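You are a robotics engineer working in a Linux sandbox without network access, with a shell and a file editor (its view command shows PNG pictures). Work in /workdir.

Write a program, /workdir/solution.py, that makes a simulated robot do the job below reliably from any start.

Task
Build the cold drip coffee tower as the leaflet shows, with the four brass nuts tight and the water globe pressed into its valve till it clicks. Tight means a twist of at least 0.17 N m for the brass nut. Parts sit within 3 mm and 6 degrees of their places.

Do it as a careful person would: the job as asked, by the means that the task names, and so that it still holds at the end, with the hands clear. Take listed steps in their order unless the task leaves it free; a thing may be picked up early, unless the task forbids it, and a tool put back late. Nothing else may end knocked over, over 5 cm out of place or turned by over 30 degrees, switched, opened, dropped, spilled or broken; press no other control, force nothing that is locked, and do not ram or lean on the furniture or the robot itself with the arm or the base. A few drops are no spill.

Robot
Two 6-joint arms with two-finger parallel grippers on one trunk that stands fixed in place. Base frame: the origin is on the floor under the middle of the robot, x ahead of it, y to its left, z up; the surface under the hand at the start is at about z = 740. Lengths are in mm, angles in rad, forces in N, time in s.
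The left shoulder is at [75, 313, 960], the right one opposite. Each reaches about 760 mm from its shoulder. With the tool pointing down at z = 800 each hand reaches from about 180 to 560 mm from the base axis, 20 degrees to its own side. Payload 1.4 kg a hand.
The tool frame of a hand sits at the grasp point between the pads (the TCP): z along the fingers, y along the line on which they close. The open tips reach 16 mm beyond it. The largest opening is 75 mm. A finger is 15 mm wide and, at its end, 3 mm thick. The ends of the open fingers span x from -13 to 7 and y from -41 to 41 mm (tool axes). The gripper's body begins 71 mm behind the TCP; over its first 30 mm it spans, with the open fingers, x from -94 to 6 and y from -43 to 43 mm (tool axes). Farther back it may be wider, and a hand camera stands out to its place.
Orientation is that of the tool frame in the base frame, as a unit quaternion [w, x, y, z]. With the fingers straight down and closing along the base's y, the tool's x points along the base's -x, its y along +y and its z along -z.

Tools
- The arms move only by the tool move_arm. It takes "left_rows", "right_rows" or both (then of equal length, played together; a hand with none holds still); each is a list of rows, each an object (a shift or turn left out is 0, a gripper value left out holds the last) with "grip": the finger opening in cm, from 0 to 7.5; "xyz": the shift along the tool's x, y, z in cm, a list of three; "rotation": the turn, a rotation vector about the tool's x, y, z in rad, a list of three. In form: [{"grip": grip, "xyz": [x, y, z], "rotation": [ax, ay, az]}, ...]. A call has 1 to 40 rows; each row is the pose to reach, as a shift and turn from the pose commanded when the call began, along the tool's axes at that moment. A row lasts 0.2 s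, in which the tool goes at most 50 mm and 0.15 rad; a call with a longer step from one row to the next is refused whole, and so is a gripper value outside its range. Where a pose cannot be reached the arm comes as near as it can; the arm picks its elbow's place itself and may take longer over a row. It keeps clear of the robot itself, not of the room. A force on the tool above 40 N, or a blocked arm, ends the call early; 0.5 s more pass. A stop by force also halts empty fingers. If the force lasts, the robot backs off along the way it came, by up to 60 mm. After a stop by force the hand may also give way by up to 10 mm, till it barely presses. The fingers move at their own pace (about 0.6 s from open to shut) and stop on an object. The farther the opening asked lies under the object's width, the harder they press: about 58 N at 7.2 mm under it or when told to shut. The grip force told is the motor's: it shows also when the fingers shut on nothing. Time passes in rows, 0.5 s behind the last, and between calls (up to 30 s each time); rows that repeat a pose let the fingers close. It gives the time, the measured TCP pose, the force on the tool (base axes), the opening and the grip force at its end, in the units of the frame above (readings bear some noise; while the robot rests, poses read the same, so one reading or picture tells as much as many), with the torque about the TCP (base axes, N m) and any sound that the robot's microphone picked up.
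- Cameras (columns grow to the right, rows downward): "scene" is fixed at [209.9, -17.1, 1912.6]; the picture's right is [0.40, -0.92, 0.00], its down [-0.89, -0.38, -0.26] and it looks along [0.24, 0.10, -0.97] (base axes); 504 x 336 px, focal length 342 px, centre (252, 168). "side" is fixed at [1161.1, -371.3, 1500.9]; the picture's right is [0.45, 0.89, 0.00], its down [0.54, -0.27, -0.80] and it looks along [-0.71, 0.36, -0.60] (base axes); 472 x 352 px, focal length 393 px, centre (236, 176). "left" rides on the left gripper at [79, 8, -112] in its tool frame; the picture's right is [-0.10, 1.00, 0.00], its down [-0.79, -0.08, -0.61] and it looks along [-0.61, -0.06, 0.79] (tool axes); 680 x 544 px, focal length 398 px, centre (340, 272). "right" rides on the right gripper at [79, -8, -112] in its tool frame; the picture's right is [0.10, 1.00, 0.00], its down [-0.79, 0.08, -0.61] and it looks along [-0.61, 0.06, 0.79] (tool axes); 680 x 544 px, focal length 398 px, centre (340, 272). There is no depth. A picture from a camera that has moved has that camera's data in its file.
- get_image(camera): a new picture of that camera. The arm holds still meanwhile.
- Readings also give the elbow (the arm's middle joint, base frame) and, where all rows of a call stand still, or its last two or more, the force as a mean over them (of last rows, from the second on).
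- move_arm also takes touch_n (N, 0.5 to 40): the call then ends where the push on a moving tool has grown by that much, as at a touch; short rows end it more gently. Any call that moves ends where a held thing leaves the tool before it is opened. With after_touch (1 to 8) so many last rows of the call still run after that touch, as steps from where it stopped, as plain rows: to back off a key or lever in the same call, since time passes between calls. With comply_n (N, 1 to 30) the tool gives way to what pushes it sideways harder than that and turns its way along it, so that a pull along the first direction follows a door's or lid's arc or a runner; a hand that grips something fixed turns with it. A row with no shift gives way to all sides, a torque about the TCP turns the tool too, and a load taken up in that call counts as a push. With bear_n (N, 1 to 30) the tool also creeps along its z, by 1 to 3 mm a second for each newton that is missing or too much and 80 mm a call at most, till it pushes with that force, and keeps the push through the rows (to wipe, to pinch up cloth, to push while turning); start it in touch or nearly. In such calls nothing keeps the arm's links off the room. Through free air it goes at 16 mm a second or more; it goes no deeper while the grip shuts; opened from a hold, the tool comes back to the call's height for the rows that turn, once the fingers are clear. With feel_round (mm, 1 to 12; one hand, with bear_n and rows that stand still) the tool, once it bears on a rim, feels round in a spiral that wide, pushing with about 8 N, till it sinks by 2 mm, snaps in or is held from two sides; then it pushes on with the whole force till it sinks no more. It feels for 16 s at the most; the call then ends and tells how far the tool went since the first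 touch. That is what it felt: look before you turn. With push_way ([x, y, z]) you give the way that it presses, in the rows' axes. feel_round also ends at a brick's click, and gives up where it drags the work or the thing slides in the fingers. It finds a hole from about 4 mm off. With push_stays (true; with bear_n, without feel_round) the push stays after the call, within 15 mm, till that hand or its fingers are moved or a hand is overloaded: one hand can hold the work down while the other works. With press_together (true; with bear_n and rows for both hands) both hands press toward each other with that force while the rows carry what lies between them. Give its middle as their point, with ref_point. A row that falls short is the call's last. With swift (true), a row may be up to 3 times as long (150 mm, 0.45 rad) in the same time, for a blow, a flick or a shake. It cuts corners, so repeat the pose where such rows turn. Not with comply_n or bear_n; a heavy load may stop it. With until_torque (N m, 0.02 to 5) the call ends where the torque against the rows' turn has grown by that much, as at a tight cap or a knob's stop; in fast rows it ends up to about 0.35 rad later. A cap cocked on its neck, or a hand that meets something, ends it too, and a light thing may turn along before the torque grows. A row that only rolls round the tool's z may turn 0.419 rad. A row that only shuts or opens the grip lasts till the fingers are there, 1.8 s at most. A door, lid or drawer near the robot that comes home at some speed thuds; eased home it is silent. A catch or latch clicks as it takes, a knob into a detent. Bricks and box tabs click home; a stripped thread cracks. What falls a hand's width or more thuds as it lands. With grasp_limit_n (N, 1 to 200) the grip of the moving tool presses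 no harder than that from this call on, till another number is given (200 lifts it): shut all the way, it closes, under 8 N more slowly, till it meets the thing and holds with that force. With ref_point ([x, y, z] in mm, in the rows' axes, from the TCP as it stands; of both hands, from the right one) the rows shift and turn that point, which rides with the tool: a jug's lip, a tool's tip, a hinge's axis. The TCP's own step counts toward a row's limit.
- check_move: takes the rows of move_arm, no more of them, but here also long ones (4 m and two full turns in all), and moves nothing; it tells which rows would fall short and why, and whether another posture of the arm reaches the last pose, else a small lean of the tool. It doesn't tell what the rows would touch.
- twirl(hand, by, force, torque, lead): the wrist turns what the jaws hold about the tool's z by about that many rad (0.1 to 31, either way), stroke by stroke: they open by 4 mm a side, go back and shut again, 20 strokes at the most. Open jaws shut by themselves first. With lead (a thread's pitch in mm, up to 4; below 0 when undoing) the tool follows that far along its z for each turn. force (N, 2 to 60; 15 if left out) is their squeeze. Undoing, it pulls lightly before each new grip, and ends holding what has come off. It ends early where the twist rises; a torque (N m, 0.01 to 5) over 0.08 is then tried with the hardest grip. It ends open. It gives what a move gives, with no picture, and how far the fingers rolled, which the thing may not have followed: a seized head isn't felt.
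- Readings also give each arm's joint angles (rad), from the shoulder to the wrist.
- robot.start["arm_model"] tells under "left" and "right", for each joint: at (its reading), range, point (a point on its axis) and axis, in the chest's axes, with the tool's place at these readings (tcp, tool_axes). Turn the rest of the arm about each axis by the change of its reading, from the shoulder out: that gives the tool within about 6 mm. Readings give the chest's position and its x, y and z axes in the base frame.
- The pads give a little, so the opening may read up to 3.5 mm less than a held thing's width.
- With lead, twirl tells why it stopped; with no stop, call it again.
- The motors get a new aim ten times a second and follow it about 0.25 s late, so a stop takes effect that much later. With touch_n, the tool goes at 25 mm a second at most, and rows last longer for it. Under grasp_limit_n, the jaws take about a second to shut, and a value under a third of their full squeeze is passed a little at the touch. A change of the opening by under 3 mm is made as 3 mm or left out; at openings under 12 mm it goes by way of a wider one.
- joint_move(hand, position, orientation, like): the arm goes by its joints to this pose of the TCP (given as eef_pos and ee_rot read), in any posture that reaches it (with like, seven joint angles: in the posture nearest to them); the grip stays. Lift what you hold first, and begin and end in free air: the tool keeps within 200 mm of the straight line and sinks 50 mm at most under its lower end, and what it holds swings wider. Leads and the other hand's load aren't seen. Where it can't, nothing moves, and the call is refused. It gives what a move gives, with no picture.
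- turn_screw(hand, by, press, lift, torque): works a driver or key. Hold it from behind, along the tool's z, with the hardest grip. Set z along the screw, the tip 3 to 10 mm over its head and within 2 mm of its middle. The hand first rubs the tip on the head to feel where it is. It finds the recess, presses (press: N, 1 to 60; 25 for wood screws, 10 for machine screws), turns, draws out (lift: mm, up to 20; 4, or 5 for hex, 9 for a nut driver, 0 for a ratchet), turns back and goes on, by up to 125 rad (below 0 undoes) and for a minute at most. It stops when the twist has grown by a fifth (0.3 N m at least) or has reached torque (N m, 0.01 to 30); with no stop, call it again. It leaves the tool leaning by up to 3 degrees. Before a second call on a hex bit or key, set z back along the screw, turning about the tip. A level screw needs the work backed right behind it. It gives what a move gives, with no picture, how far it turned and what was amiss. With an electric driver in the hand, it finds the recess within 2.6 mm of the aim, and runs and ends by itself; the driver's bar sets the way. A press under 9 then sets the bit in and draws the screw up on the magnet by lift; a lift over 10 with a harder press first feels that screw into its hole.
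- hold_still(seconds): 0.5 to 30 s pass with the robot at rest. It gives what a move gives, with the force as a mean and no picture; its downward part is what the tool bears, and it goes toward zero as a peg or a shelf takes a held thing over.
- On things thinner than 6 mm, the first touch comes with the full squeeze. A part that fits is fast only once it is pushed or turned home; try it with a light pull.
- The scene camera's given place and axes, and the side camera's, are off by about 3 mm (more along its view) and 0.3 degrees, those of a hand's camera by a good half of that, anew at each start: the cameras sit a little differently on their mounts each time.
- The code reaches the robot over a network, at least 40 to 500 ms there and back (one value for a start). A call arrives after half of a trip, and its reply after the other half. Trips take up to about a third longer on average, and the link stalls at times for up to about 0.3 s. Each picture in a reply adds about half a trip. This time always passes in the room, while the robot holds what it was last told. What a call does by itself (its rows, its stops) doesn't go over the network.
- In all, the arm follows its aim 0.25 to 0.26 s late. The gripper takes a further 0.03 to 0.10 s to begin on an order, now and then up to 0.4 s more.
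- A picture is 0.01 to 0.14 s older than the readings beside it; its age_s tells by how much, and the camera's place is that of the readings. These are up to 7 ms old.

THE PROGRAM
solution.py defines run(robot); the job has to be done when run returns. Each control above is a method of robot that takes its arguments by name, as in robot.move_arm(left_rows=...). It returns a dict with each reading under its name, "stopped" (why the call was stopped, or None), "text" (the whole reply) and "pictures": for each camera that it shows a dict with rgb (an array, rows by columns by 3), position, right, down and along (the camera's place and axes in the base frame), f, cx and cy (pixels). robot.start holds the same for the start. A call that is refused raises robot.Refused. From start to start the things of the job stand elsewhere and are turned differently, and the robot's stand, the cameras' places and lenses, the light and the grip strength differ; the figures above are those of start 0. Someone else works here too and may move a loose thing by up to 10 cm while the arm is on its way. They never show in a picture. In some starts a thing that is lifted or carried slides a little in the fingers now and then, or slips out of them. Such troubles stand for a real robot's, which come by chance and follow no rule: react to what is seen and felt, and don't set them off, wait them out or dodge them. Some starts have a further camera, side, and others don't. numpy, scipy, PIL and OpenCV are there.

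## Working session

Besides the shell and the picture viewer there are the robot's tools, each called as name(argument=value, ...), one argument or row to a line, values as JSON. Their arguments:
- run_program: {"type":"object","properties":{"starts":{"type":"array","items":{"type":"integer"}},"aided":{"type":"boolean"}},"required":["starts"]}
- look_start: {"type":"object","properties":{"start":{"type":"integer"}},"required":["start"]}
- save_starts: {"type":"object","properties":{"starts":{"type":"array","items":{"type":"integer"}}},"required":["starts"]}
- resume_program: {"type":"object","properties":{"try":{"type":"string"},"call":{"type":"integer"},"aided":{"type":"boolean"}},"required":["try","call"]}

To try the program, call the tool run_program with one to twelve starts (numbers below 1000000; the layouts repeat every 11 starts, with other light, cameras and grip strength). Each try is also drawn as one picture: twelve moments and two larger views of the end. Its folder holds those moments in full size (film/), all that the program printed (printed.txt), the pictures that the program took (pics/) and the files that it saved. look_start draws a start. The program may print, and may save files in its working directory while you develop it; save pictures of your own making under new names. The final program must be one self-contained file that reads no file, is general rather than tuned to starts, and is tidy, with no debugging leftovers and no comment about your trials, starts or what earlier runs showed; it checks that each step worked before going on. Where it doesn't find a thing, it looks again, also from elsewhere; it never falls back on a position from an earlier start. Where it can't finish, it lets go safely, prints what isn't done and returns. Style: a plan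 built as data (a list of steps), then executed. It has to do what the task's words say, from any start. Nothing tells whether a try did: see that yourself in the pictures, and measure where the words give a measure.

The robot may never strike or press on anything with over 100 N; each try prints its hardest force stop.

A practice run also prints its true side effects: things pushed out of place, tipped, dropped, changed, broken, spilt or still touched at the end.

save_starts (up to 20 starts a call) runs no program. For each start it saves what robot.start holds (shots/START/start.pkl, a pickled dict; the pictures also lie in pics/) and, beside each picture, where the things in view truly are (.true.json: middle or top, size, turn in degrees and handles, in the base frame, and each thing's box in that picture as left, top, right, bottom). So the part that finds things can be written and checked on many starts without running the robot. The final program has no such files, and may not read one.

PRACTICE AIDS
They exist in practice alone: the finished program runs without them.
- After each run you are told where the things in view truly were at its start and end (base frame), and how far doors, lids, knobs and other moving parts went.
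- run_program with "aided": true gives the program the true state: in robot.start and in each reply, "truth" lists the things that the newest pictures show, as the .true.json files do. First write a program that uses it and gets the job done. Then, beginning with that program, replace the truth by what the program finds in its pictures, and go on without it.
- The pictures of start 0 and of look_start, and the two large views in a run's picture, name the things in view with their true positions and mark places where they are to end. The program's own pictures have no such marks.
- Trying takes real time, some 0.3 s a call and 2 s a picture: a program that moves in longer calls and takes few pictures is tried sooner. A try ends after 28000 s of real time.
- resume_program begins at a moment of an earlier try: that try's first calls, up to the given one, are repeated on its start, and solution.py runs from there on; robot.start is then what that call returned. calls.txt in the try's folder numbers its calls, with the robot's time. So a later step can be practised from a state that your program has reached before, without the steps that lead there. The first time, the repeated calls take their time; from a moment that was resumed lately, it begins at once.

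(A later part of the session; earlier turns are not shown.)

```bash
cd /workdir; cat src/f_arm.py src/g_room.py
```

```text
# ---------------------------------------------------------------------------------- the arms

def clearances(points, obstacles):
    """For each row of points, a lower bound of its distance from the obstacles, up to 60 mm."""
    size = min(points.shape[1], 24)
    groups = points[:, np.minimum(np.arange(-(-points.shape[1] // size) * size), points.shape[1] - 1)].reshape(-1, size, 3)
    middles = groups.mean(1)
    spans = np.linalg.norm(groups - middles[:, None], axis=2).max(1)
    balls = np.array([np.r_[apply(T, solid.middle), solid.radius] for solid, T in obstacles]).reshape(-1, 4)
    near = cdist(balls[:, :3], middles) < balls[:, 3:] + spans + 60
    least = np.full(len(groups), 60.0)
    for k in np.flatnonzero(near.any(1)):
        solid, back, which = obstacles[k][0], inv(obstacles[k][1]), np.flatnonzero(near[k])
        which = which[solid.distance(apply(back, middles[which])) < spans[which] + least[which]]
        least[which] = np.minimum(least[which], solid.distance(apply(back, groups[which])).min(1))
    return least.reshape(len(points), -1).min(1)


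def solids(pieces):
    return [(solid, T) for shape, T in pieces for solid in shape.solids]


def between(A, B, share):
    return pose(A[:3, :3] @ exp(share * log(inv(A) @ B))[:3, :3], A[:3, 3] + share * (B[:3, 3] - A[:3, 3]))


class Arm:
    """Moves one arm. Poses are true ones; joint vectors are readings, which lie off the command under load."""

    FRICTION = np.array([4.4, 12.0, 9.0, 8.0, 6.8, 6.8]) / 1000
    STIFFNESS = np.array([80.0, 80, 80, 10, 10, 10]) * 1000
    LEVER = np.array([450.0, 450, 400, 300, 220, 150])
    MARGIN = 28.0

    def __init__(self, world, side):
        self.world, self.side, self.model = world, side, ArmModel(world.belief, side)
        self.camera = Body(world.belief, side, None, self.model, mount(side), [1.2] * 3 + [0.003] * 3)
        self.fingers, self.palm, self.wrist = {s: finger_shape(s) for s in (1, -1)}, palm_shape(side), wrist_shape()
        self.links = link_shape((0, 0, 0), (0, 0, UPPER_ARM)), link_shape((-30, 0, 0), FOREARM)
        self.held, self.command, self.in_step, self.parked, self.bias = None, None, False, False, np.zeros(6)

    def read(self, reply):
        q = np.delete(reply[self.side + "_joint angles"], 2)
        tcp, S = forward(self.side, q)[:3, 3], screws(self.side, q)
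        J = S[:3] + np.cross(S[3:].T, tcp).T
        self.model.moved_to(q + J.T @ np.linalg.solve(J @ J.T + 1e5 * np.eye(3), reply[self.side + "_eef_pos"] - tcp))
        self.opening, self.force = reply[self.side + "_gripper_width"], np.array(reply[self.side + "_ft_force"])
        self.torque = np.array(reply[self.side + "_torque"])

    @property
    def q(self):
        return self.model.q

    def pose(self):
        return self.model.pose()

    def pieces(self, q=None, opening=None):
        """The shapes of the arm, from the shoulder out, with their poses."""
        F, half = self.model.frames(q), (self.opening if opening is None else opening) / 2
        return [(self.links[0], F[1]), (self.links[1], F[2]), (self.wrist, F[3]), (self.palm, F[6])] + \
               [(finger, F[6] @ at(0, s * half, 0)) for s, finger in self.fingers.items()]

    def clearance(self, qs, obstacles, opening=None, load=None, which=np.s_[1:]):
        """How far pieces of the arm and its load (a shape and its pose in the tool frame) stay from the obstacles."""
        rows = []
        for q in qs:
            pieces = self.pieces(q, opening)
            pieces = pieces[which] + ([(load[0], pieces[3][1] @ load[1])] if load else [])
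            rows.append(np.vstack([apply(T, shape.skin()) for shape, T in pieces]))
        return clearances(np.array(rows), obstacles)

    def length(self, steps):
        """About how far the hand goes with these changes of the joints."""
        return np.linalg.norm(steps * self.LEVER, axis=-1)

    def detours(self, ends, spread, rng):
        """Random postures over and beside the way between two, the nearest first."""
        tools = [forward(self.side, q) for q in ends]
        far, wide = max(T[0, 3] for T in tools) + 30, max(480, *(abs(T[1, 3]) for T in tools)) + 1
        poses = [shifted(T, spread * (rng.uniform(0, 240) * UP - rng.uniform(0, 160) * unit(T[:3, 2] * (1, 1, 0))))
                 for T in tools * 8]
        for share in np.clip(rng.uniform(-0.3, 1.3, 50), 0, 1):
            T = forward(self.side, ends[0] + (ends[1] - ends[0]) * share)
            T = shifted(T, spread * rng.uniform((-200, -130, -30), (40, 130, 240)))
            poses.append(T @ exp(spread * np.r_[0, 0, 0, 0, rng.uniform(-0.5, 0.3), 0]))
        solutions = [inverse(self.side, T) for T in poses if 200 < T[0, 3] < far and abs(T[1, 3]) < wide]
        return sorted((q for q, room in solutions if room > 0.06), key=lambda q: self.length(q - ends).sum())

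    def route(self, goal, rounds):
        """Waypoints from here to the goal that keep clear of everything; None if none are found."""
        obstacles, load = self.world.obstacles(self), self.held and (self.held.shape, self.held.T)
        ends = np.array([self.q, goal])
        slack = self.clearance(ends, obstacles, load=load) - 3

        def clear(a, b):
            qs = np.linspace(a, b, int(self.length(b - a) / 18) + 4)
            away = self.length(qs[:, None] - ends)
            needed = np.minimum((slack + 0.1 * np.maximum(away - 100, 0.3 * away)).min(1), self.MARGIN)
            return all((self.clearance(qs[k::4], obstacles, load=load) >= needed[k::4]).all() for k in (2, 0, 1, 3))

        def shortened(way):
            skip = next((k for k in range(len(way) - 1, 1, -1) if clear(way[0], way[k])), 1)
            return way if len(way) < 3 else way[:1] + shortened(way[skip:])

        if clear(*ends):
            return list(ends)
        trees, rng = ([[ends[0]]], [[ends[1]]]), np.random.default_rng(0)
        for spread in (0.4, 0.7, 1, 1, 1.3, 1.6)[:rounds]:
            for q in self.detours(ends, spread, rng):
                if self.clearance([q], obstacles, load=load)[0] > self.MARGIN:
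                    nearest = [sorted(tree, key=lambda way: self.length(way[-1] - q))[:2] for tree in trees]
                    ways = [next((way + [q] for way in near if clear(way[-1], q)), None) for near in nearest]
                    if all(ways):
                        return shortened(ways[0] + ways[1][-2::-1])
                    for tree, way in zip(trees, ways):
                        tree += [way] if way else []
        return None

    def send(self, commands, grip=None, **options):
        """Plays joint commands as rows, one for each (more where a step is too long), with one opening or one each."""
        steps, last, pace = [], self.command, 3 if options.get("swift") else 1
        for q, opening in zip(commands, np.broadcast_to(grip, len(commands))):
            step = log(inv(forward(self.side, last)) @ forward(self.side, q))
            n = int(max(np.linalg.norm(step[:3]) / 44, np.linalg.norm(step[3:]) / 0.135) / pace) + 1
            steps += [(k, opening) for k in np.linspace(last, q, n + 1)[1:]]
            last = q
        for first in range(0, len(steps), 40):
            back, rows = inv(forward(self.side, self.command)), []
            for self.command, opening in steps[first:first + 40]:
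                x = log(back @ forward(self.side, self.command))
                rows.append({"xyz": (x[:3] / 10).tolist(), "rotation": x[3:].tolist()})
                if opening is not None:
                    rows[-1]["grip"] = float(np.clip(opening, 0, 75)) / 10
            reply = self.world.call("move_arm", **{self.side + "_rows": rows}, **options)
            if reply["stopped"] or "out of reach" in reply["text"]:
                note("STOP", self.side, reply["stopped"], self.opening, self.force, reply.get("heard"))
                self.command, self.in_step = self.q, False
                break
        if self.held and self.opening < self.held.kind.width - 6:
            body, self.held = self.held, None
            body.put(None, at(*body.pose()[:2, 3], TABLE), ON_TABLE)
            body.doubted = True
            raise Trouble(f"the {body.name} slipped from the fingers")
        return reply

    def synchronise(self):
        """After a stop the robot's own command is unknown; this sets it to where the arm stands."""
        if not self.in_step:
            self.command, T = self.q, forward(self.side, self.q)
            with contextlib.suppress(self.world.robot.Refused):
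                self.world.call("joint_move", hand=self.side, position=T[:3, 3].tolist(), like=np.insert(self.q, 2, 0).tolist(),
                                orientation=np.roll(Rotation.from_matrix(T[:3, :3]).as_quat(), 1).tolist())
            self.in_step = True

    def holding(self, q, push=(0, 0, 0), twist=0.0):
        """The command that holds the joints at q, with the load, while the load or the fingertips push and twist."""
        point, weight = (self.held.T[:3, 3], self.held.kind.weight) if self.held else (TIPS, 0)
        return q + self.bias + self.give(q, point, weight * UP + push, twist)

    def give(self, q, point, force, twist=0.0):
        """How far the joints lag when a point of the tool exerts a force and a twist about the vertical."""
        true = q + self.model.joint_errors(q)
        moment = np.cross(apply(forward(self.side, true), point), force) + twist * UP
        return screws(self.side, true).T @ np.r_[force, moment] / self.STIFFNESS

    def leading(self, start, qs, push=(0, 0, 0), twist=0.0):
        """Commands that lead the joints through these readings, going beyond them by what the friction takes."""
        trail, commands = start, []
        for q in qs:
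            trail = np.clip(trail, q - 0.002, q + 0.002)
            commands.append(self.holding(q, push, twist) + self.FRICTION * (q - trail) / 0.002)
        return commands + commands[-1:]

    def follow(self, qs, push=(0, 0, 0), **options):
        start = self.q
        reply = self.send(self.leading(start, qs, push), **options)
        if not np.any(push) and not reply["stopped"]:
            self.bias += 0.2 * np.clip(qs[-1] - self.q, -0.01, 0.01) * (np.abs(qs[-1] - start) > 0.02)
        return reply

    def shake(self, T, push=(0, 0, 0), twist=0.0):
        """Rocks the joints, less and less, so that their friction lets them come to rest at a pose."""
        command, rock = self.holding(self.reach(T), push, twist), self.FRICTION * (1, 1, -1, -1, -1, 1)
        self.send([command] + [command + rock * size * (-1) ** k for k, size in enumerate(np.linspace(2.1, 1, 8))] + [command])

    def settle(self, T, point, within=0.7):
        """Brings a point of the tool to its place in free air as exactly as the joints allow."""
        for _ in range(3):
            self.shake(T)
            miss = apply(self.pose(), point) - apply(T, point)
            if np.linalg.norm(miss * (1, 1, 0.4)) < within:
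                return
            self.bias += 0.6 * np.clip(self.reach(T) - self.q, -0.02, 0.02)

    def reach(self, T):
        q, room = self.model.solve(T)
        if room < 0.02:
            raise Trouble(f"a place is beyond the {self.side} arm")
        return q

    def travel(self, T, **options):
        """Goes to a pose through free air; the other arm makes way if it has to."""
        goal, other, way = self.reach(T), self.world.other(self), None
        if not other.parked and self.clearance([goal], solids(other.pieces()))[0] > 50:
            way = self.route(goal, 2)
        if way is None:
            other.park()
        self.ride(way or self.route(goal, 6), **options)

    def park(self):
        """Goes to the side, out of the other arm's way and out of the scene camera's view."""
        if not self.parked:
            s = SIDE[self.side]
            self.ride(self.route(self.reach(hand_pose((215, -s * 500, 1020), -s * 0.9, 0.35)), 6))
            self.parked = True

    def ride(self, way, **options):
        if way is None:
            raise Trouble(f"no clear way for the {self.side} arm")
        self.synchronise()
        self.parked, qs = False, []
        for a, b in zip(way, way[1:]):
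            n = int(self.length(b - a) / 45) + 3
            qs += [a + (b - a) * (1 - np.cos(np.pi * k / n)) / 2 for k in range(1, n + 1)]
        if self.follow(qs, **options)["stopped"]:
            raise Trouble(f"the {self.side} arm was stopped on its way")

    def line(self, *poses, step=12.0, **options):
        """Moves the tool along straight lines, by so many mm a row."""
        qs, A = [], self.pose()
        for B in poses:
            x = log(inv(A) @ B)
            n = int(max(np.linalg.norm(x[:3]), 150 * np.linalg.norm(x[3:])) / step) + 1
            qs += [self.reach(between(A, B, k / n)) for k in range(1, n + 1)]
            A = B
        return self.follow(qs, **options)

    def rise(self, height, **options):
        self.synchronise()
        return self.line(shifted(self.pose(), height * UP), **options)

    def grip(self, opening):
        """Moves the fingers while the joints are at ease."""
        self.synchronise()
        return self.send([self.holding(self.q)] * 3, grip=opening)


# ---------------------------------------------------------------------------------- the room

# Spreads of a shift and a turn.
ON_TABLE = np.array([9, 9, 0.15, 0.001, 0.001, 0.06])
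NUDGED = np.array([0.7, 0.7, 0, 0, 0, 0.005])
SEATED = np.array([0.5, 0.5, 0.4, 0.004, 0.004, 0.01])
ASKEW = np.array([3, 3, 5, 0.05, 0.05, 0.05])
IN_RACK = np.array([0.5, 0.5, 0.2, 0.006, 0.006, 0.02])
IN_HAND = np.array([0.8, 0.4, 0.8, 0.008, 0.02, 0.008])
SLID = np.array([3, 0.3, 3, 0.01, 0.07, 0.01])


class World:
    """The robot, its cameras and the things on the table."""

    def __init__(self, robot):
        self.robot, self.belief, self.bodies, self.mishaps = robot, Belief(), [], 0
        self.arms = {side: Arm(self, side) for side in SIDE}
        self.cameras = {side: arm.camera for side, arm in self.arms.items()}
        self.views = {name: View(picture) for name, picture in robot.start["pictures"].items()}
        for name, picture in robot.start["pictures"].items():
            if name not in SIDE:
                turn = Rotation.from_matrix(np.array([picture["right"], picture["down"], picture["along"]]).T)
                self.cameras[name] = Body(self.belief, name, None, None, pose(turn.as_matrix(), picture["position"]),
                                          [3, 3, 5] + [0.005] * 3)
        self.table = Solid(box((-200, 1500), (-1200, 1200), (TABLE - 300, TABLE)))
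        self.furniture = [self.table, Solid(box((-100, 115), (-420, 420), (TABLE, 1010)))]
        for arm in self.arms.values():
            arm.read(robot.start)

    def call(self, name, **arguments):
        reply = getattr(self.robot, name)(**arguments)
        for arm in self.arms.values() if "left_eef_pos" in reply else ():
            arm.read(reply)
        return reply

    def add(self, name, carrier, T, sigma):
        body = Body(self.belief, name, KINDS[name].shape, carrier, T, sigma)
        body.kind, body.fitted, body.doubted, body.tried = KINDS[name], False, False, []
        self.bodies.append(body)
        return body

    def all(self, name):
        return [body for body in self.bodies if body.name == name]

    def other(self, arm):
        return next(other for other in self.arms.values() if other is not arm)

    def park(self):
        for arm in sorted(self.arms.values(), key=lambda arm: -arm.pose()[2, 3]):
            arm.park()

    def obstacles(self, arm=None, but=()):
        """Solids with their poses; with an arm, those that it could hit, the other arm among them."""
        pieces = [(body.shape, body.pose()) for body in self.bodies if body not in but and not (arm and body is arm.held)]
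        pieces += self.other(arm).pieces() if arm else []
        return [(solid, np.eye(4)) for solid in self.furniture if solid not in but] + solids(pieces)

    def screens(self, camera, body, arms=None):
        """What may hide a body from a camera at this pose; arms, if given, are their pieces."""
        pieces = [(other.shape, other.pose()) for other in self.bodies if other is not body]
        pieces += arms or [piece for arm in self.arms.values() for piece in arm.pieces()]
        back = inv(camera)
        target = apply(back @ body.pose(), body.shape.skin())
        middle = (target.min(0) + target.max(0)) / 2
        size = np.linalg.norm(target - middle, axis=1).max() + 40
        screens = [(solid, back @ T) for solid, T in solids(pieces) if solid.opaque]
        points = np.array([apply(T, solid.middle) for solid, T in screens])
        shares = np.clip(points @ middle / (middle @ middle), 0, 1)
        apart = np.linalg.norm(points - np.outer(shares, middle), axis=1) - shares * size
        return [screen for screen, gap in zip(screens, apart) if gap < screen[0].radius]

    def in_sight(self, name, body, camera=None, arms=None):
        """The edge samples of a body that a camera should see."""
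        camera = self.cameras[name].pose() if camera is None else camera
        return self.views[name].visible(body.shape, inv(camera) @ body.pose(), self.screens(camera, body, arms))

    def picture(self, name):
        self.views[name] = View(self.call("get_image", camera=name)["pictures"][name])

    def observe(self, name, body):
        """Looks for a body in a camera's last picture; for a held one, also where it may have slid to."""
        camera = self.cameras[name]
        screens = self.screens(camera.pose(), body)
        held, before = isinstance(body.carrier, ArmModel), self.belief.P.copy()
        found = observe(self.views[name], camera, body, screens, 20 if held else 40)
        if held and not found:
            body.loosen(SLID, inv(body.T))
            found = observe(self.views[name], camera, body, screens, 40)
            note("SLID?", name, body.name, bool(found))
        self.belief.P = self.belief.P if found else before
        return found

    def look(self, name, *wanted):
        """Takes a picture, gets its bearings from the large things in it, and returns the wanted ones that it found."""
        self.picture(name)
        marks = [body for body in self.bodies if body.kind.landmark and body not in wanted]
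        marks = sorted(((len(self.in_sight(name, body)), body) for body in marks), key=lambda mark: -mark[0])
        for count, body in marks[:5]:
            if count > 60:
                self.observe(name, body)
        return [body for body in wanted if self.observe(name, body)]
```

```bash
cd /workdir; cat src/h_find.py src/i_hand.py
```

```text
# ---------------------------------------------------------------------------- finding things

LOOSE = ["base", "pillar rack", "glass rack", "shelf", "shelf", "carafe", "lid", "filter", "nut", "nut", "nut", "nut"]
RACKS = {"pillar rack": [(name, (x, y, 19)) for name, y in (("dark pillar", -25), ("pale pillar", 25)) for x in SLOTS],
         "glass rack": [("cup", (-85, 0, 40)), ("valve", (-5, 0, 40)), ("globe", (80, 0, 40))]}


def apart(A, B):
    return np.linalg.norm(A[:3, 3] - B[:3, 3])


def worth(world, arm, q, bodies, point, radius):
    """How well a hand's camera sees these bodies around a point, with the joints at q."""
    camera, arms = arm.model.pose(q) @ arm.camera.T, world.other(arm).pieces() + arm.pieces(q)
    seen = [np.sum(np.linalg.norm(apply(body.pose(), world.in_sight(arm.side, body, camera, arms)[:, :3]) - point, axis=1) < radius)
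            for body in bodies]
    return np.prod(np.add(seen, 1.0) ** (1 / max(len(seen), 1))) / max(np.linalg.norm(camera[:3, 3] - point), 200)


def face(world, arm, bodies, point=None, radius=200, avoid=(), anew=False):
    """Brings a hand's camera to where it sees these bodies well. Returns whether there is such a place."""
    point = apply(bodies[0].pose(), bodies[0].shape.skin().mean(0)) if point is None else point
    obstacles, lens = world.obstacles(arm) + list(avoid), world.views[arm.side]
    radial = np.arctan2(*(point - shoulder(arm.side))[1::-1])
    rng, choices = np.random.default_rng(world.mishaps), []
    for k in range(1200):
        T = hand_pose((0, 0, 0), radial + rng.uniform(-0.9, 0.9), rng.uniform(0, 1.3))
        ray = unit(np.r_[(rng.uniform((140, 70), (540, 200)) - lens.centre) / lens.f, 1])
        T = shifted(T, point - apply(T @ arm.camera.T, ray * rng.uniform(220, 400)))
        q, room = arm.model.solve(T)
        if room > 0.15 and T[0, 3] > 200 and arm.length(q - arm.q) > 120 * anew and arm.clearance([q], obstacles)[0] > 52:
            choices.append((worth(world, arm, q, bodies, point, radius) / (1 + np.linalg.norm(q - arm.q) / 6), k, T))
            if len(choices) == 25:
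                break
    stay = not anew and arm.clearance([arm.q], obstacles)[0] > 35
    if choices and not (stay and worth(world, arm, arm.q, bodies, point, radius) > 0.8 * max(choices)[0]):
        arm.travel(max(choices)[2])
    return bool(choices)


def nearest_arm(world, point):
    """The nearer arm of those that are free."""
    return min(world.arms.values(), key=lambda arm: (arm.held is not None, np.linalg.norm(point - shoulder(arm.side))))


def lookouts(world, near):
    """Takes pictures of the table, from above and then with the hands around a place, and yields each camera's name."""
    world.park()
    for name in sorted(set(world.cameras) - set(SIDE)):
        world.picture(name)
        yield name
    for spot in sorted(box((380, 580), (-420, -140, 140, 420), (TABLE,)), key=lambda spot: np.linalg.norm(spot - near)):
        arm = nearest_arm(world, spot)
        if face(world, arm, [], spot, anew=True):
            world.look(arm.side)
            yield arm.side


def candidates(world, camera, name, but=()):
    """Places of a kind of thing in a camera's last picture that no known thing takes up."""
    taken = world.obstacles(but=[*but, *world.furniture])
    found = world.views[camera].sweep(KINDS[name].shape, world.cameras[camera].pose(), (570, 0), (310, 580))
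    return [T for merit, T in found[:12] if merit > 0.6 and clearances(apply(T, [[(0, 0, 5)]]), taken)[0] > 5]


def guesses(world, body):
    """Where a missed thing may be, the likeliest first: each a carrier, a pose on it, and that pose's spread."""
    last, riders = body.pose(), [other for other in world.bodies if other.rides_on(body)]
    unmoved = [(body.carrier, body.T, ASKEW if body.carrier else ON_TABLE)]
    for camera in lookouts(world, last[:3, 3]):
        places = candidates(world, camera, body.name, riders) if body.shape.paints else []
        places = [(None, at(*T[:3, 3], yaw_of(last) + wrap(yaw_of(inv(last) @ T), body.shape.period or 1e-6)), ON_TABLE)
                  for T in sorted(places, key=lambda T: apart(T, last))[:2]]
        yield from unmoved + places if body.carrier else places + unmoved
        unmoved = []


def refind(world, body):
    """Finds a missed thing again and makes sure of it from close by."""
    last = body.carrier, body.T
    for guess in guesses(world, body):
        body.put(*guess)
        note("guess", body.name, body.pose()[:3, 3])
        for anew in (False, True):
            arm = nearest_arm(world, body.pose()[:3, 3])
            if face(world, arm, [body], anew=anew) and world.look(arm.side, body):
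                body.doubted, body.fitted = False, body.fitted and body.carrier is last[0]
                return
    body.put(*last, ASKEW)
    raise Trouble(f"the {body.name} is nowhere to be seen")


def take_stock(world):
    """Follows up the things that are missed, or that the scene camera shows to have been moved on the table."""
    for arm in world.arms.values():
        if arm.held:
            arm.grip(0)
    world.park()
    world.picture("scene")
    for body in world.bodies:
        if body.carrier is None and not any(other.carrier is body for other in world.bodies) and body.name not in RACKS:
            away = min((apart(T, body.pose()) for T in candidates(world, "scene", body.name, [body])), default=0)
            body.doubted |= 18 < away < 130
        elif body.carrier is None and any(other.doubted and other.rides_on(body) for other in world.bodies):
            body.loosen(ON_TABLE)
            world.observe("scene", body)
    for body in world.bodies:
        if body.doubted:
            refind(world, body)


def survey(world):
    """Finds everything on the table."""
    unknown = Solid(box((280, 1000), (-600, 600), (TABLE, TABLE + 175)))
    world.furniture[2:] = [unknown]
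    missing = list((Counter(LOOSE) - Counter(body.name for body in world.bodies)).elements())
    for camera in lookouts(world, SITE):
        for name in list(missing):
            for T in candidates(world, camera, name)[:1]:
                body = world.add(name, None, T, ON_TABLE)
                for part, spot in RACKS.get(name, ()):
                    world.add(part, body, at(*spot), IN_RACK)
                world.observe(camera, body)
                missing.remove(name)
        if not missing:
            break
    else:
        raise Trouble(f"a {missing[0]} is nowhere to be seen")
    world.edge = world.views["scene"].table_edge(world.cameras["scene"].pose())
    behind = max(apply(shelf.pose(), shelf.shape.skin())[:, 0].max() for shelf in world.all("shelf")) + 15
    leaflet = np.vstack([box((behind, 1100), (80, 600), (TABLE,)), box((behind + 90, 1100), (80, 600), (1050,))])
    world.furniture[2:] = [Solid(leaflet)]


def calibrate(world):
    """Lets each hand learn its errors from a few views."""
    for side, names in (("left", ("base", "pillar rack", "shelf")), ("right", ("base", "glass rack", "lid"))):
        arm = world.arms[side]
        for name in names:
            face(world, arm, world.all(name)[:1])
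            world.look(side, *[body for body in world.bodies if not body.kind.landmark and len(world.in_sight(side, body)) > 30])
        arm.park()
    take_stock(world)


# ------------------------------------------------------------------- picking up and putting down

def turns(shape):
    """The turns about its axis that leave a shape as it was."""
    return [at(0, 0, 0, a) for a in np.arange(0, 2 * np.pi - 1e-3, shape.period or np.pi / 12)]


def headroom(body, grip):
    """How far the hand must rise from a grip for its fingers to be above the part."""
    return body.shape.skin()[:, 2].max() - grip[2, 3] + 20


def strain(arm, T, lift, opening, obstacles, bound=np.inf):
    """How hard it is for a hand to come straight down to a pose; infinite where it can't, or beyond the bound."""
    qs, rooms = zip(*(arm.model.solve(shifted(T, height * UP)) for height in (4, lift / 2, lift)))
    cost = 0.08 / max(min(rooms), 1e-3) + 0.4 * (qs[0][4] - np.pi / 2) ** 2 + 0.15 * qs[0][5] ** 2
    if min(rooms) < 0.07 or cost > bound:
        return np.inf
    fingers = arm.clearance(qs[:2], obstacles, opening, which=np.s_[4:]).min()
    rest = arm.clearance(qs, obstacles, which=np.s_[1:4]).min()
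    return cost + max(3 / fingers - 0.6, 0) + max(8 / rest - 0.3, 0) if fingers > 2 and rest > 5 else np.inf


def easiest(arm, poses, lift, opening, obstacles, pressing=False):
    """The least strain among these tool poses, and which of them has it. For pressing, the wrist should give little."""
    best, solutions = (np.inf, 0), [inverse(arm.side, T) for T in poses]
    for k in sorted(range(len(poses)), key=lambda k: -solutions[k][1]):
        q, room = solutions[k]
        if room > 0:
            give = np.abs(arm.give(q, TIPS, 120 * UP)).max() if pressing else 0
            best = min(best, (give + strain(arm, poses[k], lift, opening, obstacles, best[0] - give), k))
    return best


def choose_grip(world, body, seat, arms):
    """The cost, arm and tool pose (in the part's frame) that best suit both where a part is and its seat."""
    kind, obstacles, choices = body.kind, world.obstacles(but=[body]), []
    opening, symmetries = kind.width + 2 * kind.play, turns(body.shape)
    for arm, (point, tip, heading), tilt in itertools.product(arms, kind.grips, np.radians(kind.tilts)):
        grip = hand_pose(point, heading, tilt) @ at(*-tip)
        grips, lift = [turn @ grip for turn in symmetries], max(headroom(body, grip), kind.entry + 14)
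        cost = 0.3 * tilt + 0.4 * sum(side == arm.side and np.allclose(G[2], grip[2]) for side, G in body.tried)
        cost += easiest(arm, [seat @ G for G in grips], lift, opening, obstacles, kind.snaps)[0]
        if cost < min(choices, default=[np.inf])[0]:
            more, k = easiest(arm, [body.pose() @ G for G in grips], lift, opening, obstacles)
            choices.append((cost + more, len(choices), arm, grips[k]))
    cost, _, arm, grip = min(choices, default=(np.inf, 0, None, None))
    return cost, arm, grip


def pick(world, arm, body, grip):
    kind = body.kind
    lift = max(headroom(body, grip), kind.entry + 14)
    body.tried.append((arm.side, grip))
    arm.travel(shifted(body.pose() @ grip, lift * UP), grip=kind.width + 2 * kind.play)
    body.loosen(NUDGED)
    if not world.look(arm.side, body):
        raise body.missed()
    arm.line(shifted(body.pose() @ grip, 18 * UP), step=7)
    world.look(arm.side, body)
    arm.line(body.pose() @ grip, step=4)
    miss = log(inv(body.pose() @ grip) @ arm.pose())
    note("pick miss", miss[:3], np.degrees(miss[3:]))
    if np.linalg.norm(miss[:3]) > 1.2:
        arm.settle(body.pose() @ grip, TIPS, 1.0)
    arm.grip(0)
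    miss = log(inv(body.pose() @ grip) @ arm.pose())
    note("closed", arm.opening, miss[:3], np.degrees(miss[3:]))
    if not -5 < arm.opening - kind.width < 3:
        arm.grip(kind.width + 2 * kind.play)
        arm.rise(lift)
        raise body.missed()
    grip, body.home = grip @ exp(miss * (1, 0, 1, 0, 1, 0)), (body.carrier, body.T)
    body.put(arm.model, inv(grip), IN_HAND, grip)
    arm.held = body
    arm.rise(kind.entry + 14, step=4)
    note("lifted", arm.opening, arm.force)


def watch(world, arm, support, seat):
    """Looks at the held part and at its support with both hands' cameras. Returns how far the part is off its seat."""
    body, other = arm.held, world.other(arm)
    seen = world.look(other.side, support, body) if support else []
    seen += world.look(arm.side, *filter(None, (support, body)))
    if body not in seen:
        raise Trouble(f"the {body.name} can't be made out in the hand")
    return log(inv(placed(support, seat)) @ body.pose())


def placed(support, seat):
    return support.pose() @ seat if support else seat


def orient(world, arm, seat):
    """Chooses the easiest of the like ways in which the held part fits a seat. Returns whether there is any."""
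    body, kind, symmetries = arm.held, arm.held.kind, turns(arm.held.shape)
    lift = max(headroom(body, inv(body.T)), kind.entry + 14)
    cost, k = easiest(arm, [seat @ turn @ inv(body.T) for turn in symmetries], lift, kind.width + 2 * kind.play,
                      world.obstacles(but=[body]), kind.snaps)
    body.turn_about(body.pose() @ inv(symmetries[k]))
    return cost < np.inf


def align(world, arm, support, seat):
    """Holds a part just above its seat. Returns a function that gives the tool's pose for a height over the seat."""
    body, other = arm.held, world.other(arm)
    kind, foot = body.kind, body.shape.skin()[:, 2].min() * UP

    def goal(height=0.0):
        return shifted(placed(support, seat) @ inv(body.T), height * UP)

    arm.travel(goal(kind.entry + 14))
    body.loosen(0.4 * IN_HAND, inv(body.T))
    seen = world.look(arm.side, *filter(None, (support, body)))
    if support:
        point = apply(support.pose() @ seat, foot + kind.entry * UP)
        radius = max(55, kind.width * 2) + cdist([point], apply(support.pose(), support.shape.skin())).min()
        face(world, other, [body, support], point, radius, solids(arm.pieces(arm.reach(goal()))))
        if support not in seen + world.look(other.side, support, body):
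            raise support.missed()
    arm.line(goal(kind.entry + 5), step=4)
    arm.settle(goal(kind.entry + 5), apply(body.T, foot))
    if support:
        miss = watch(world, arm, support, seat)
        note("aligned", miss[:3], np.degrees(miss[3:]))
        if np.hypot(*(miss[:2] + np.cross(miss[3:], foot)[:2])) > 1.0:
            arm.settle(goal(kind.entry + 5), apply(body.T, foot))
    return goal


def lower(arm, goal):
    """Lowers the held part into its seat, rocking it where it sticks. Returns how far it stays above."""
    kind = arm.held.kind

    def gap():
        miss = log(inv(goal() @ arm.held.T) @ arm.held.pose())
        note("gap", miss[:3], np.degrees(miss[3:]), arm.force)
        return miss[2]

    arm.line(goal(), step=2.5)
    for force in kind.push * np.array([0.5, 1, 1, 1.5, 1.5]):
        before = gap()
        arm.shake(goal(max(before - 2, 0)), -force * UP)
        if gap() < 1.2 or (force >= kind.push and gap() > before - 0.4):
            break
    least = gap()
    arm.send([arm.holding(arm.q)] * 2)
    return min(least, gap())


def press(arm):
    """Pushes the held part straight down and eases off again, harder each time. Returns whether it clicked."""
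    q, start = arm.q, arm.pose()
    for force in range(16, 45, 4):
        ramp = np.linspace(arm.holding(q), arm.holding(q, -force * UP), force // 4 + 2)
        reply = arm.send([*ramp, ramp[-1], ramp[-1], *ramp[::-1]])
        note("press", force, arm.force, arm.torque, (arm.pose() - start)[:3, 3], np.degrees(log(inv(start) @ arm.pose())[3:]), arm.opening, reply.get("heard"), arm.give(q, TIPS, -force * UP))
        if reply["stopped"]:
            arm.synchronise()
            arm.follow([q])
        if any(sound in reply.get("heard", "") for sound in ("snap", "click")):
            return True
    return False


def release(arm, support, seat):
    body = arm.held
    lift = headroom(body, inv(body.T))
    body.put(support, seat, SEATED if support else ON_TABLE / 4)
    arm.held = None
    arm.grip(body.kind.width + 2 * body.kind.play)
    arm.rise(lift, step=6)


def seated(body, support, seat):
    miss = log(inv(seat) @ body.T)
    return body.carrier is support and np.linalg.norm(miss[:3]) < 3 and np.linalg.norm(miss[3:]) < 0.09


def place(world, arm, support, seat):
    """Sets the held part into its seat, lets go, and looks whether it is there."""
    body, kind = arm.held, arm.held.kind
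    if not orient(world, arm, placed(support, seat)):
        put_back(world, arm)
        raise Trouble(f"the {body.name} can't be set in as it is held")
    goal, slack = align(world, arm, support, seat), min(3, 0.65 * kind.entry)
    stuck = lower(arm, goal) > slack
    if stuck and support:
        body.loosen(SLID / 2, inv(body.T))
        stuck = watch(world, arm, support, seat)[2] > slack
    if stuck and support or kind.snaps and not press(arm):
        arm.rise(kind.entry + 8, step=4)
        raise Trouble(f"the {body.name} does not go home")
    release(arm, support, seat)
    body.fitted = kind.snaps
    body.loosen(2.5 * SEATED * (1, 1, 2 if support else 0, 1, 1, 1))
    if not world.look(arm.side, body) + (world.look(world.other(arm).side, body) if support else []):
        raise body.missed()
    miss = log(inv(seat) @ body.T)
    note("placed", body.name, miss[:3], np.degrees(miss[3:]))


def put_back(world, arm):
    """Returns the held part to where it was taken from."""
    carrier, T = arm.held.home
    note("put back")
    orient(world, arm, placed(carrier, T))
    lower(arm, align(world, arm, carrier, T))
    release(arm, carrier, T)


def fetch(world, bodies, seat):
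    """Picks up the one of these parts that is easiest to bring to a seat. Returns the arm that holds it."""
    bodies = sorted(bodies, key=lambda body: apart(body.pose(), seat))[:2]
    (cost, arm, grip), body = min(((choose_grip(world, body, seat, world.arms.values()), body) for body in bodies),
                                  key=lambda choice: choice[0][0])
    if cost == np.inf:
        raise Trouble(f"no grip takes the {body.name} to its place")
    note("fit", body.name, arm.side, cost, np.degrees(np.arccos(-grip[2, 2])))
    pick(world, arm, body, grip)
    return arm


def fit(world, name, support, seat):
    """Brings a part into its seat on the support, going on from wherever a mishap has left it."""
    loose = [body for body in world.all(name) if not body.fitted]
    body = next((body for body in world.all(name) if body.carrier is support and apart(body.T, seat) < 40), None)
    if not (body and (body.fitted or seated(body, support, seat) and not body.kind.snaps)):
        arm = next((arm for arm in world.arms.values() if arm.held), None)
        arm = arm or fetch(world, [body] if body else loose, support.pose() @ seat)
        body = arm.held
        place(world, arm, support, seat)
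        if not (body.fitted or seated(body, support, seat)):
            raise Trouble(f"the {name} sits askew")
    body.fitted = True
    return body
```

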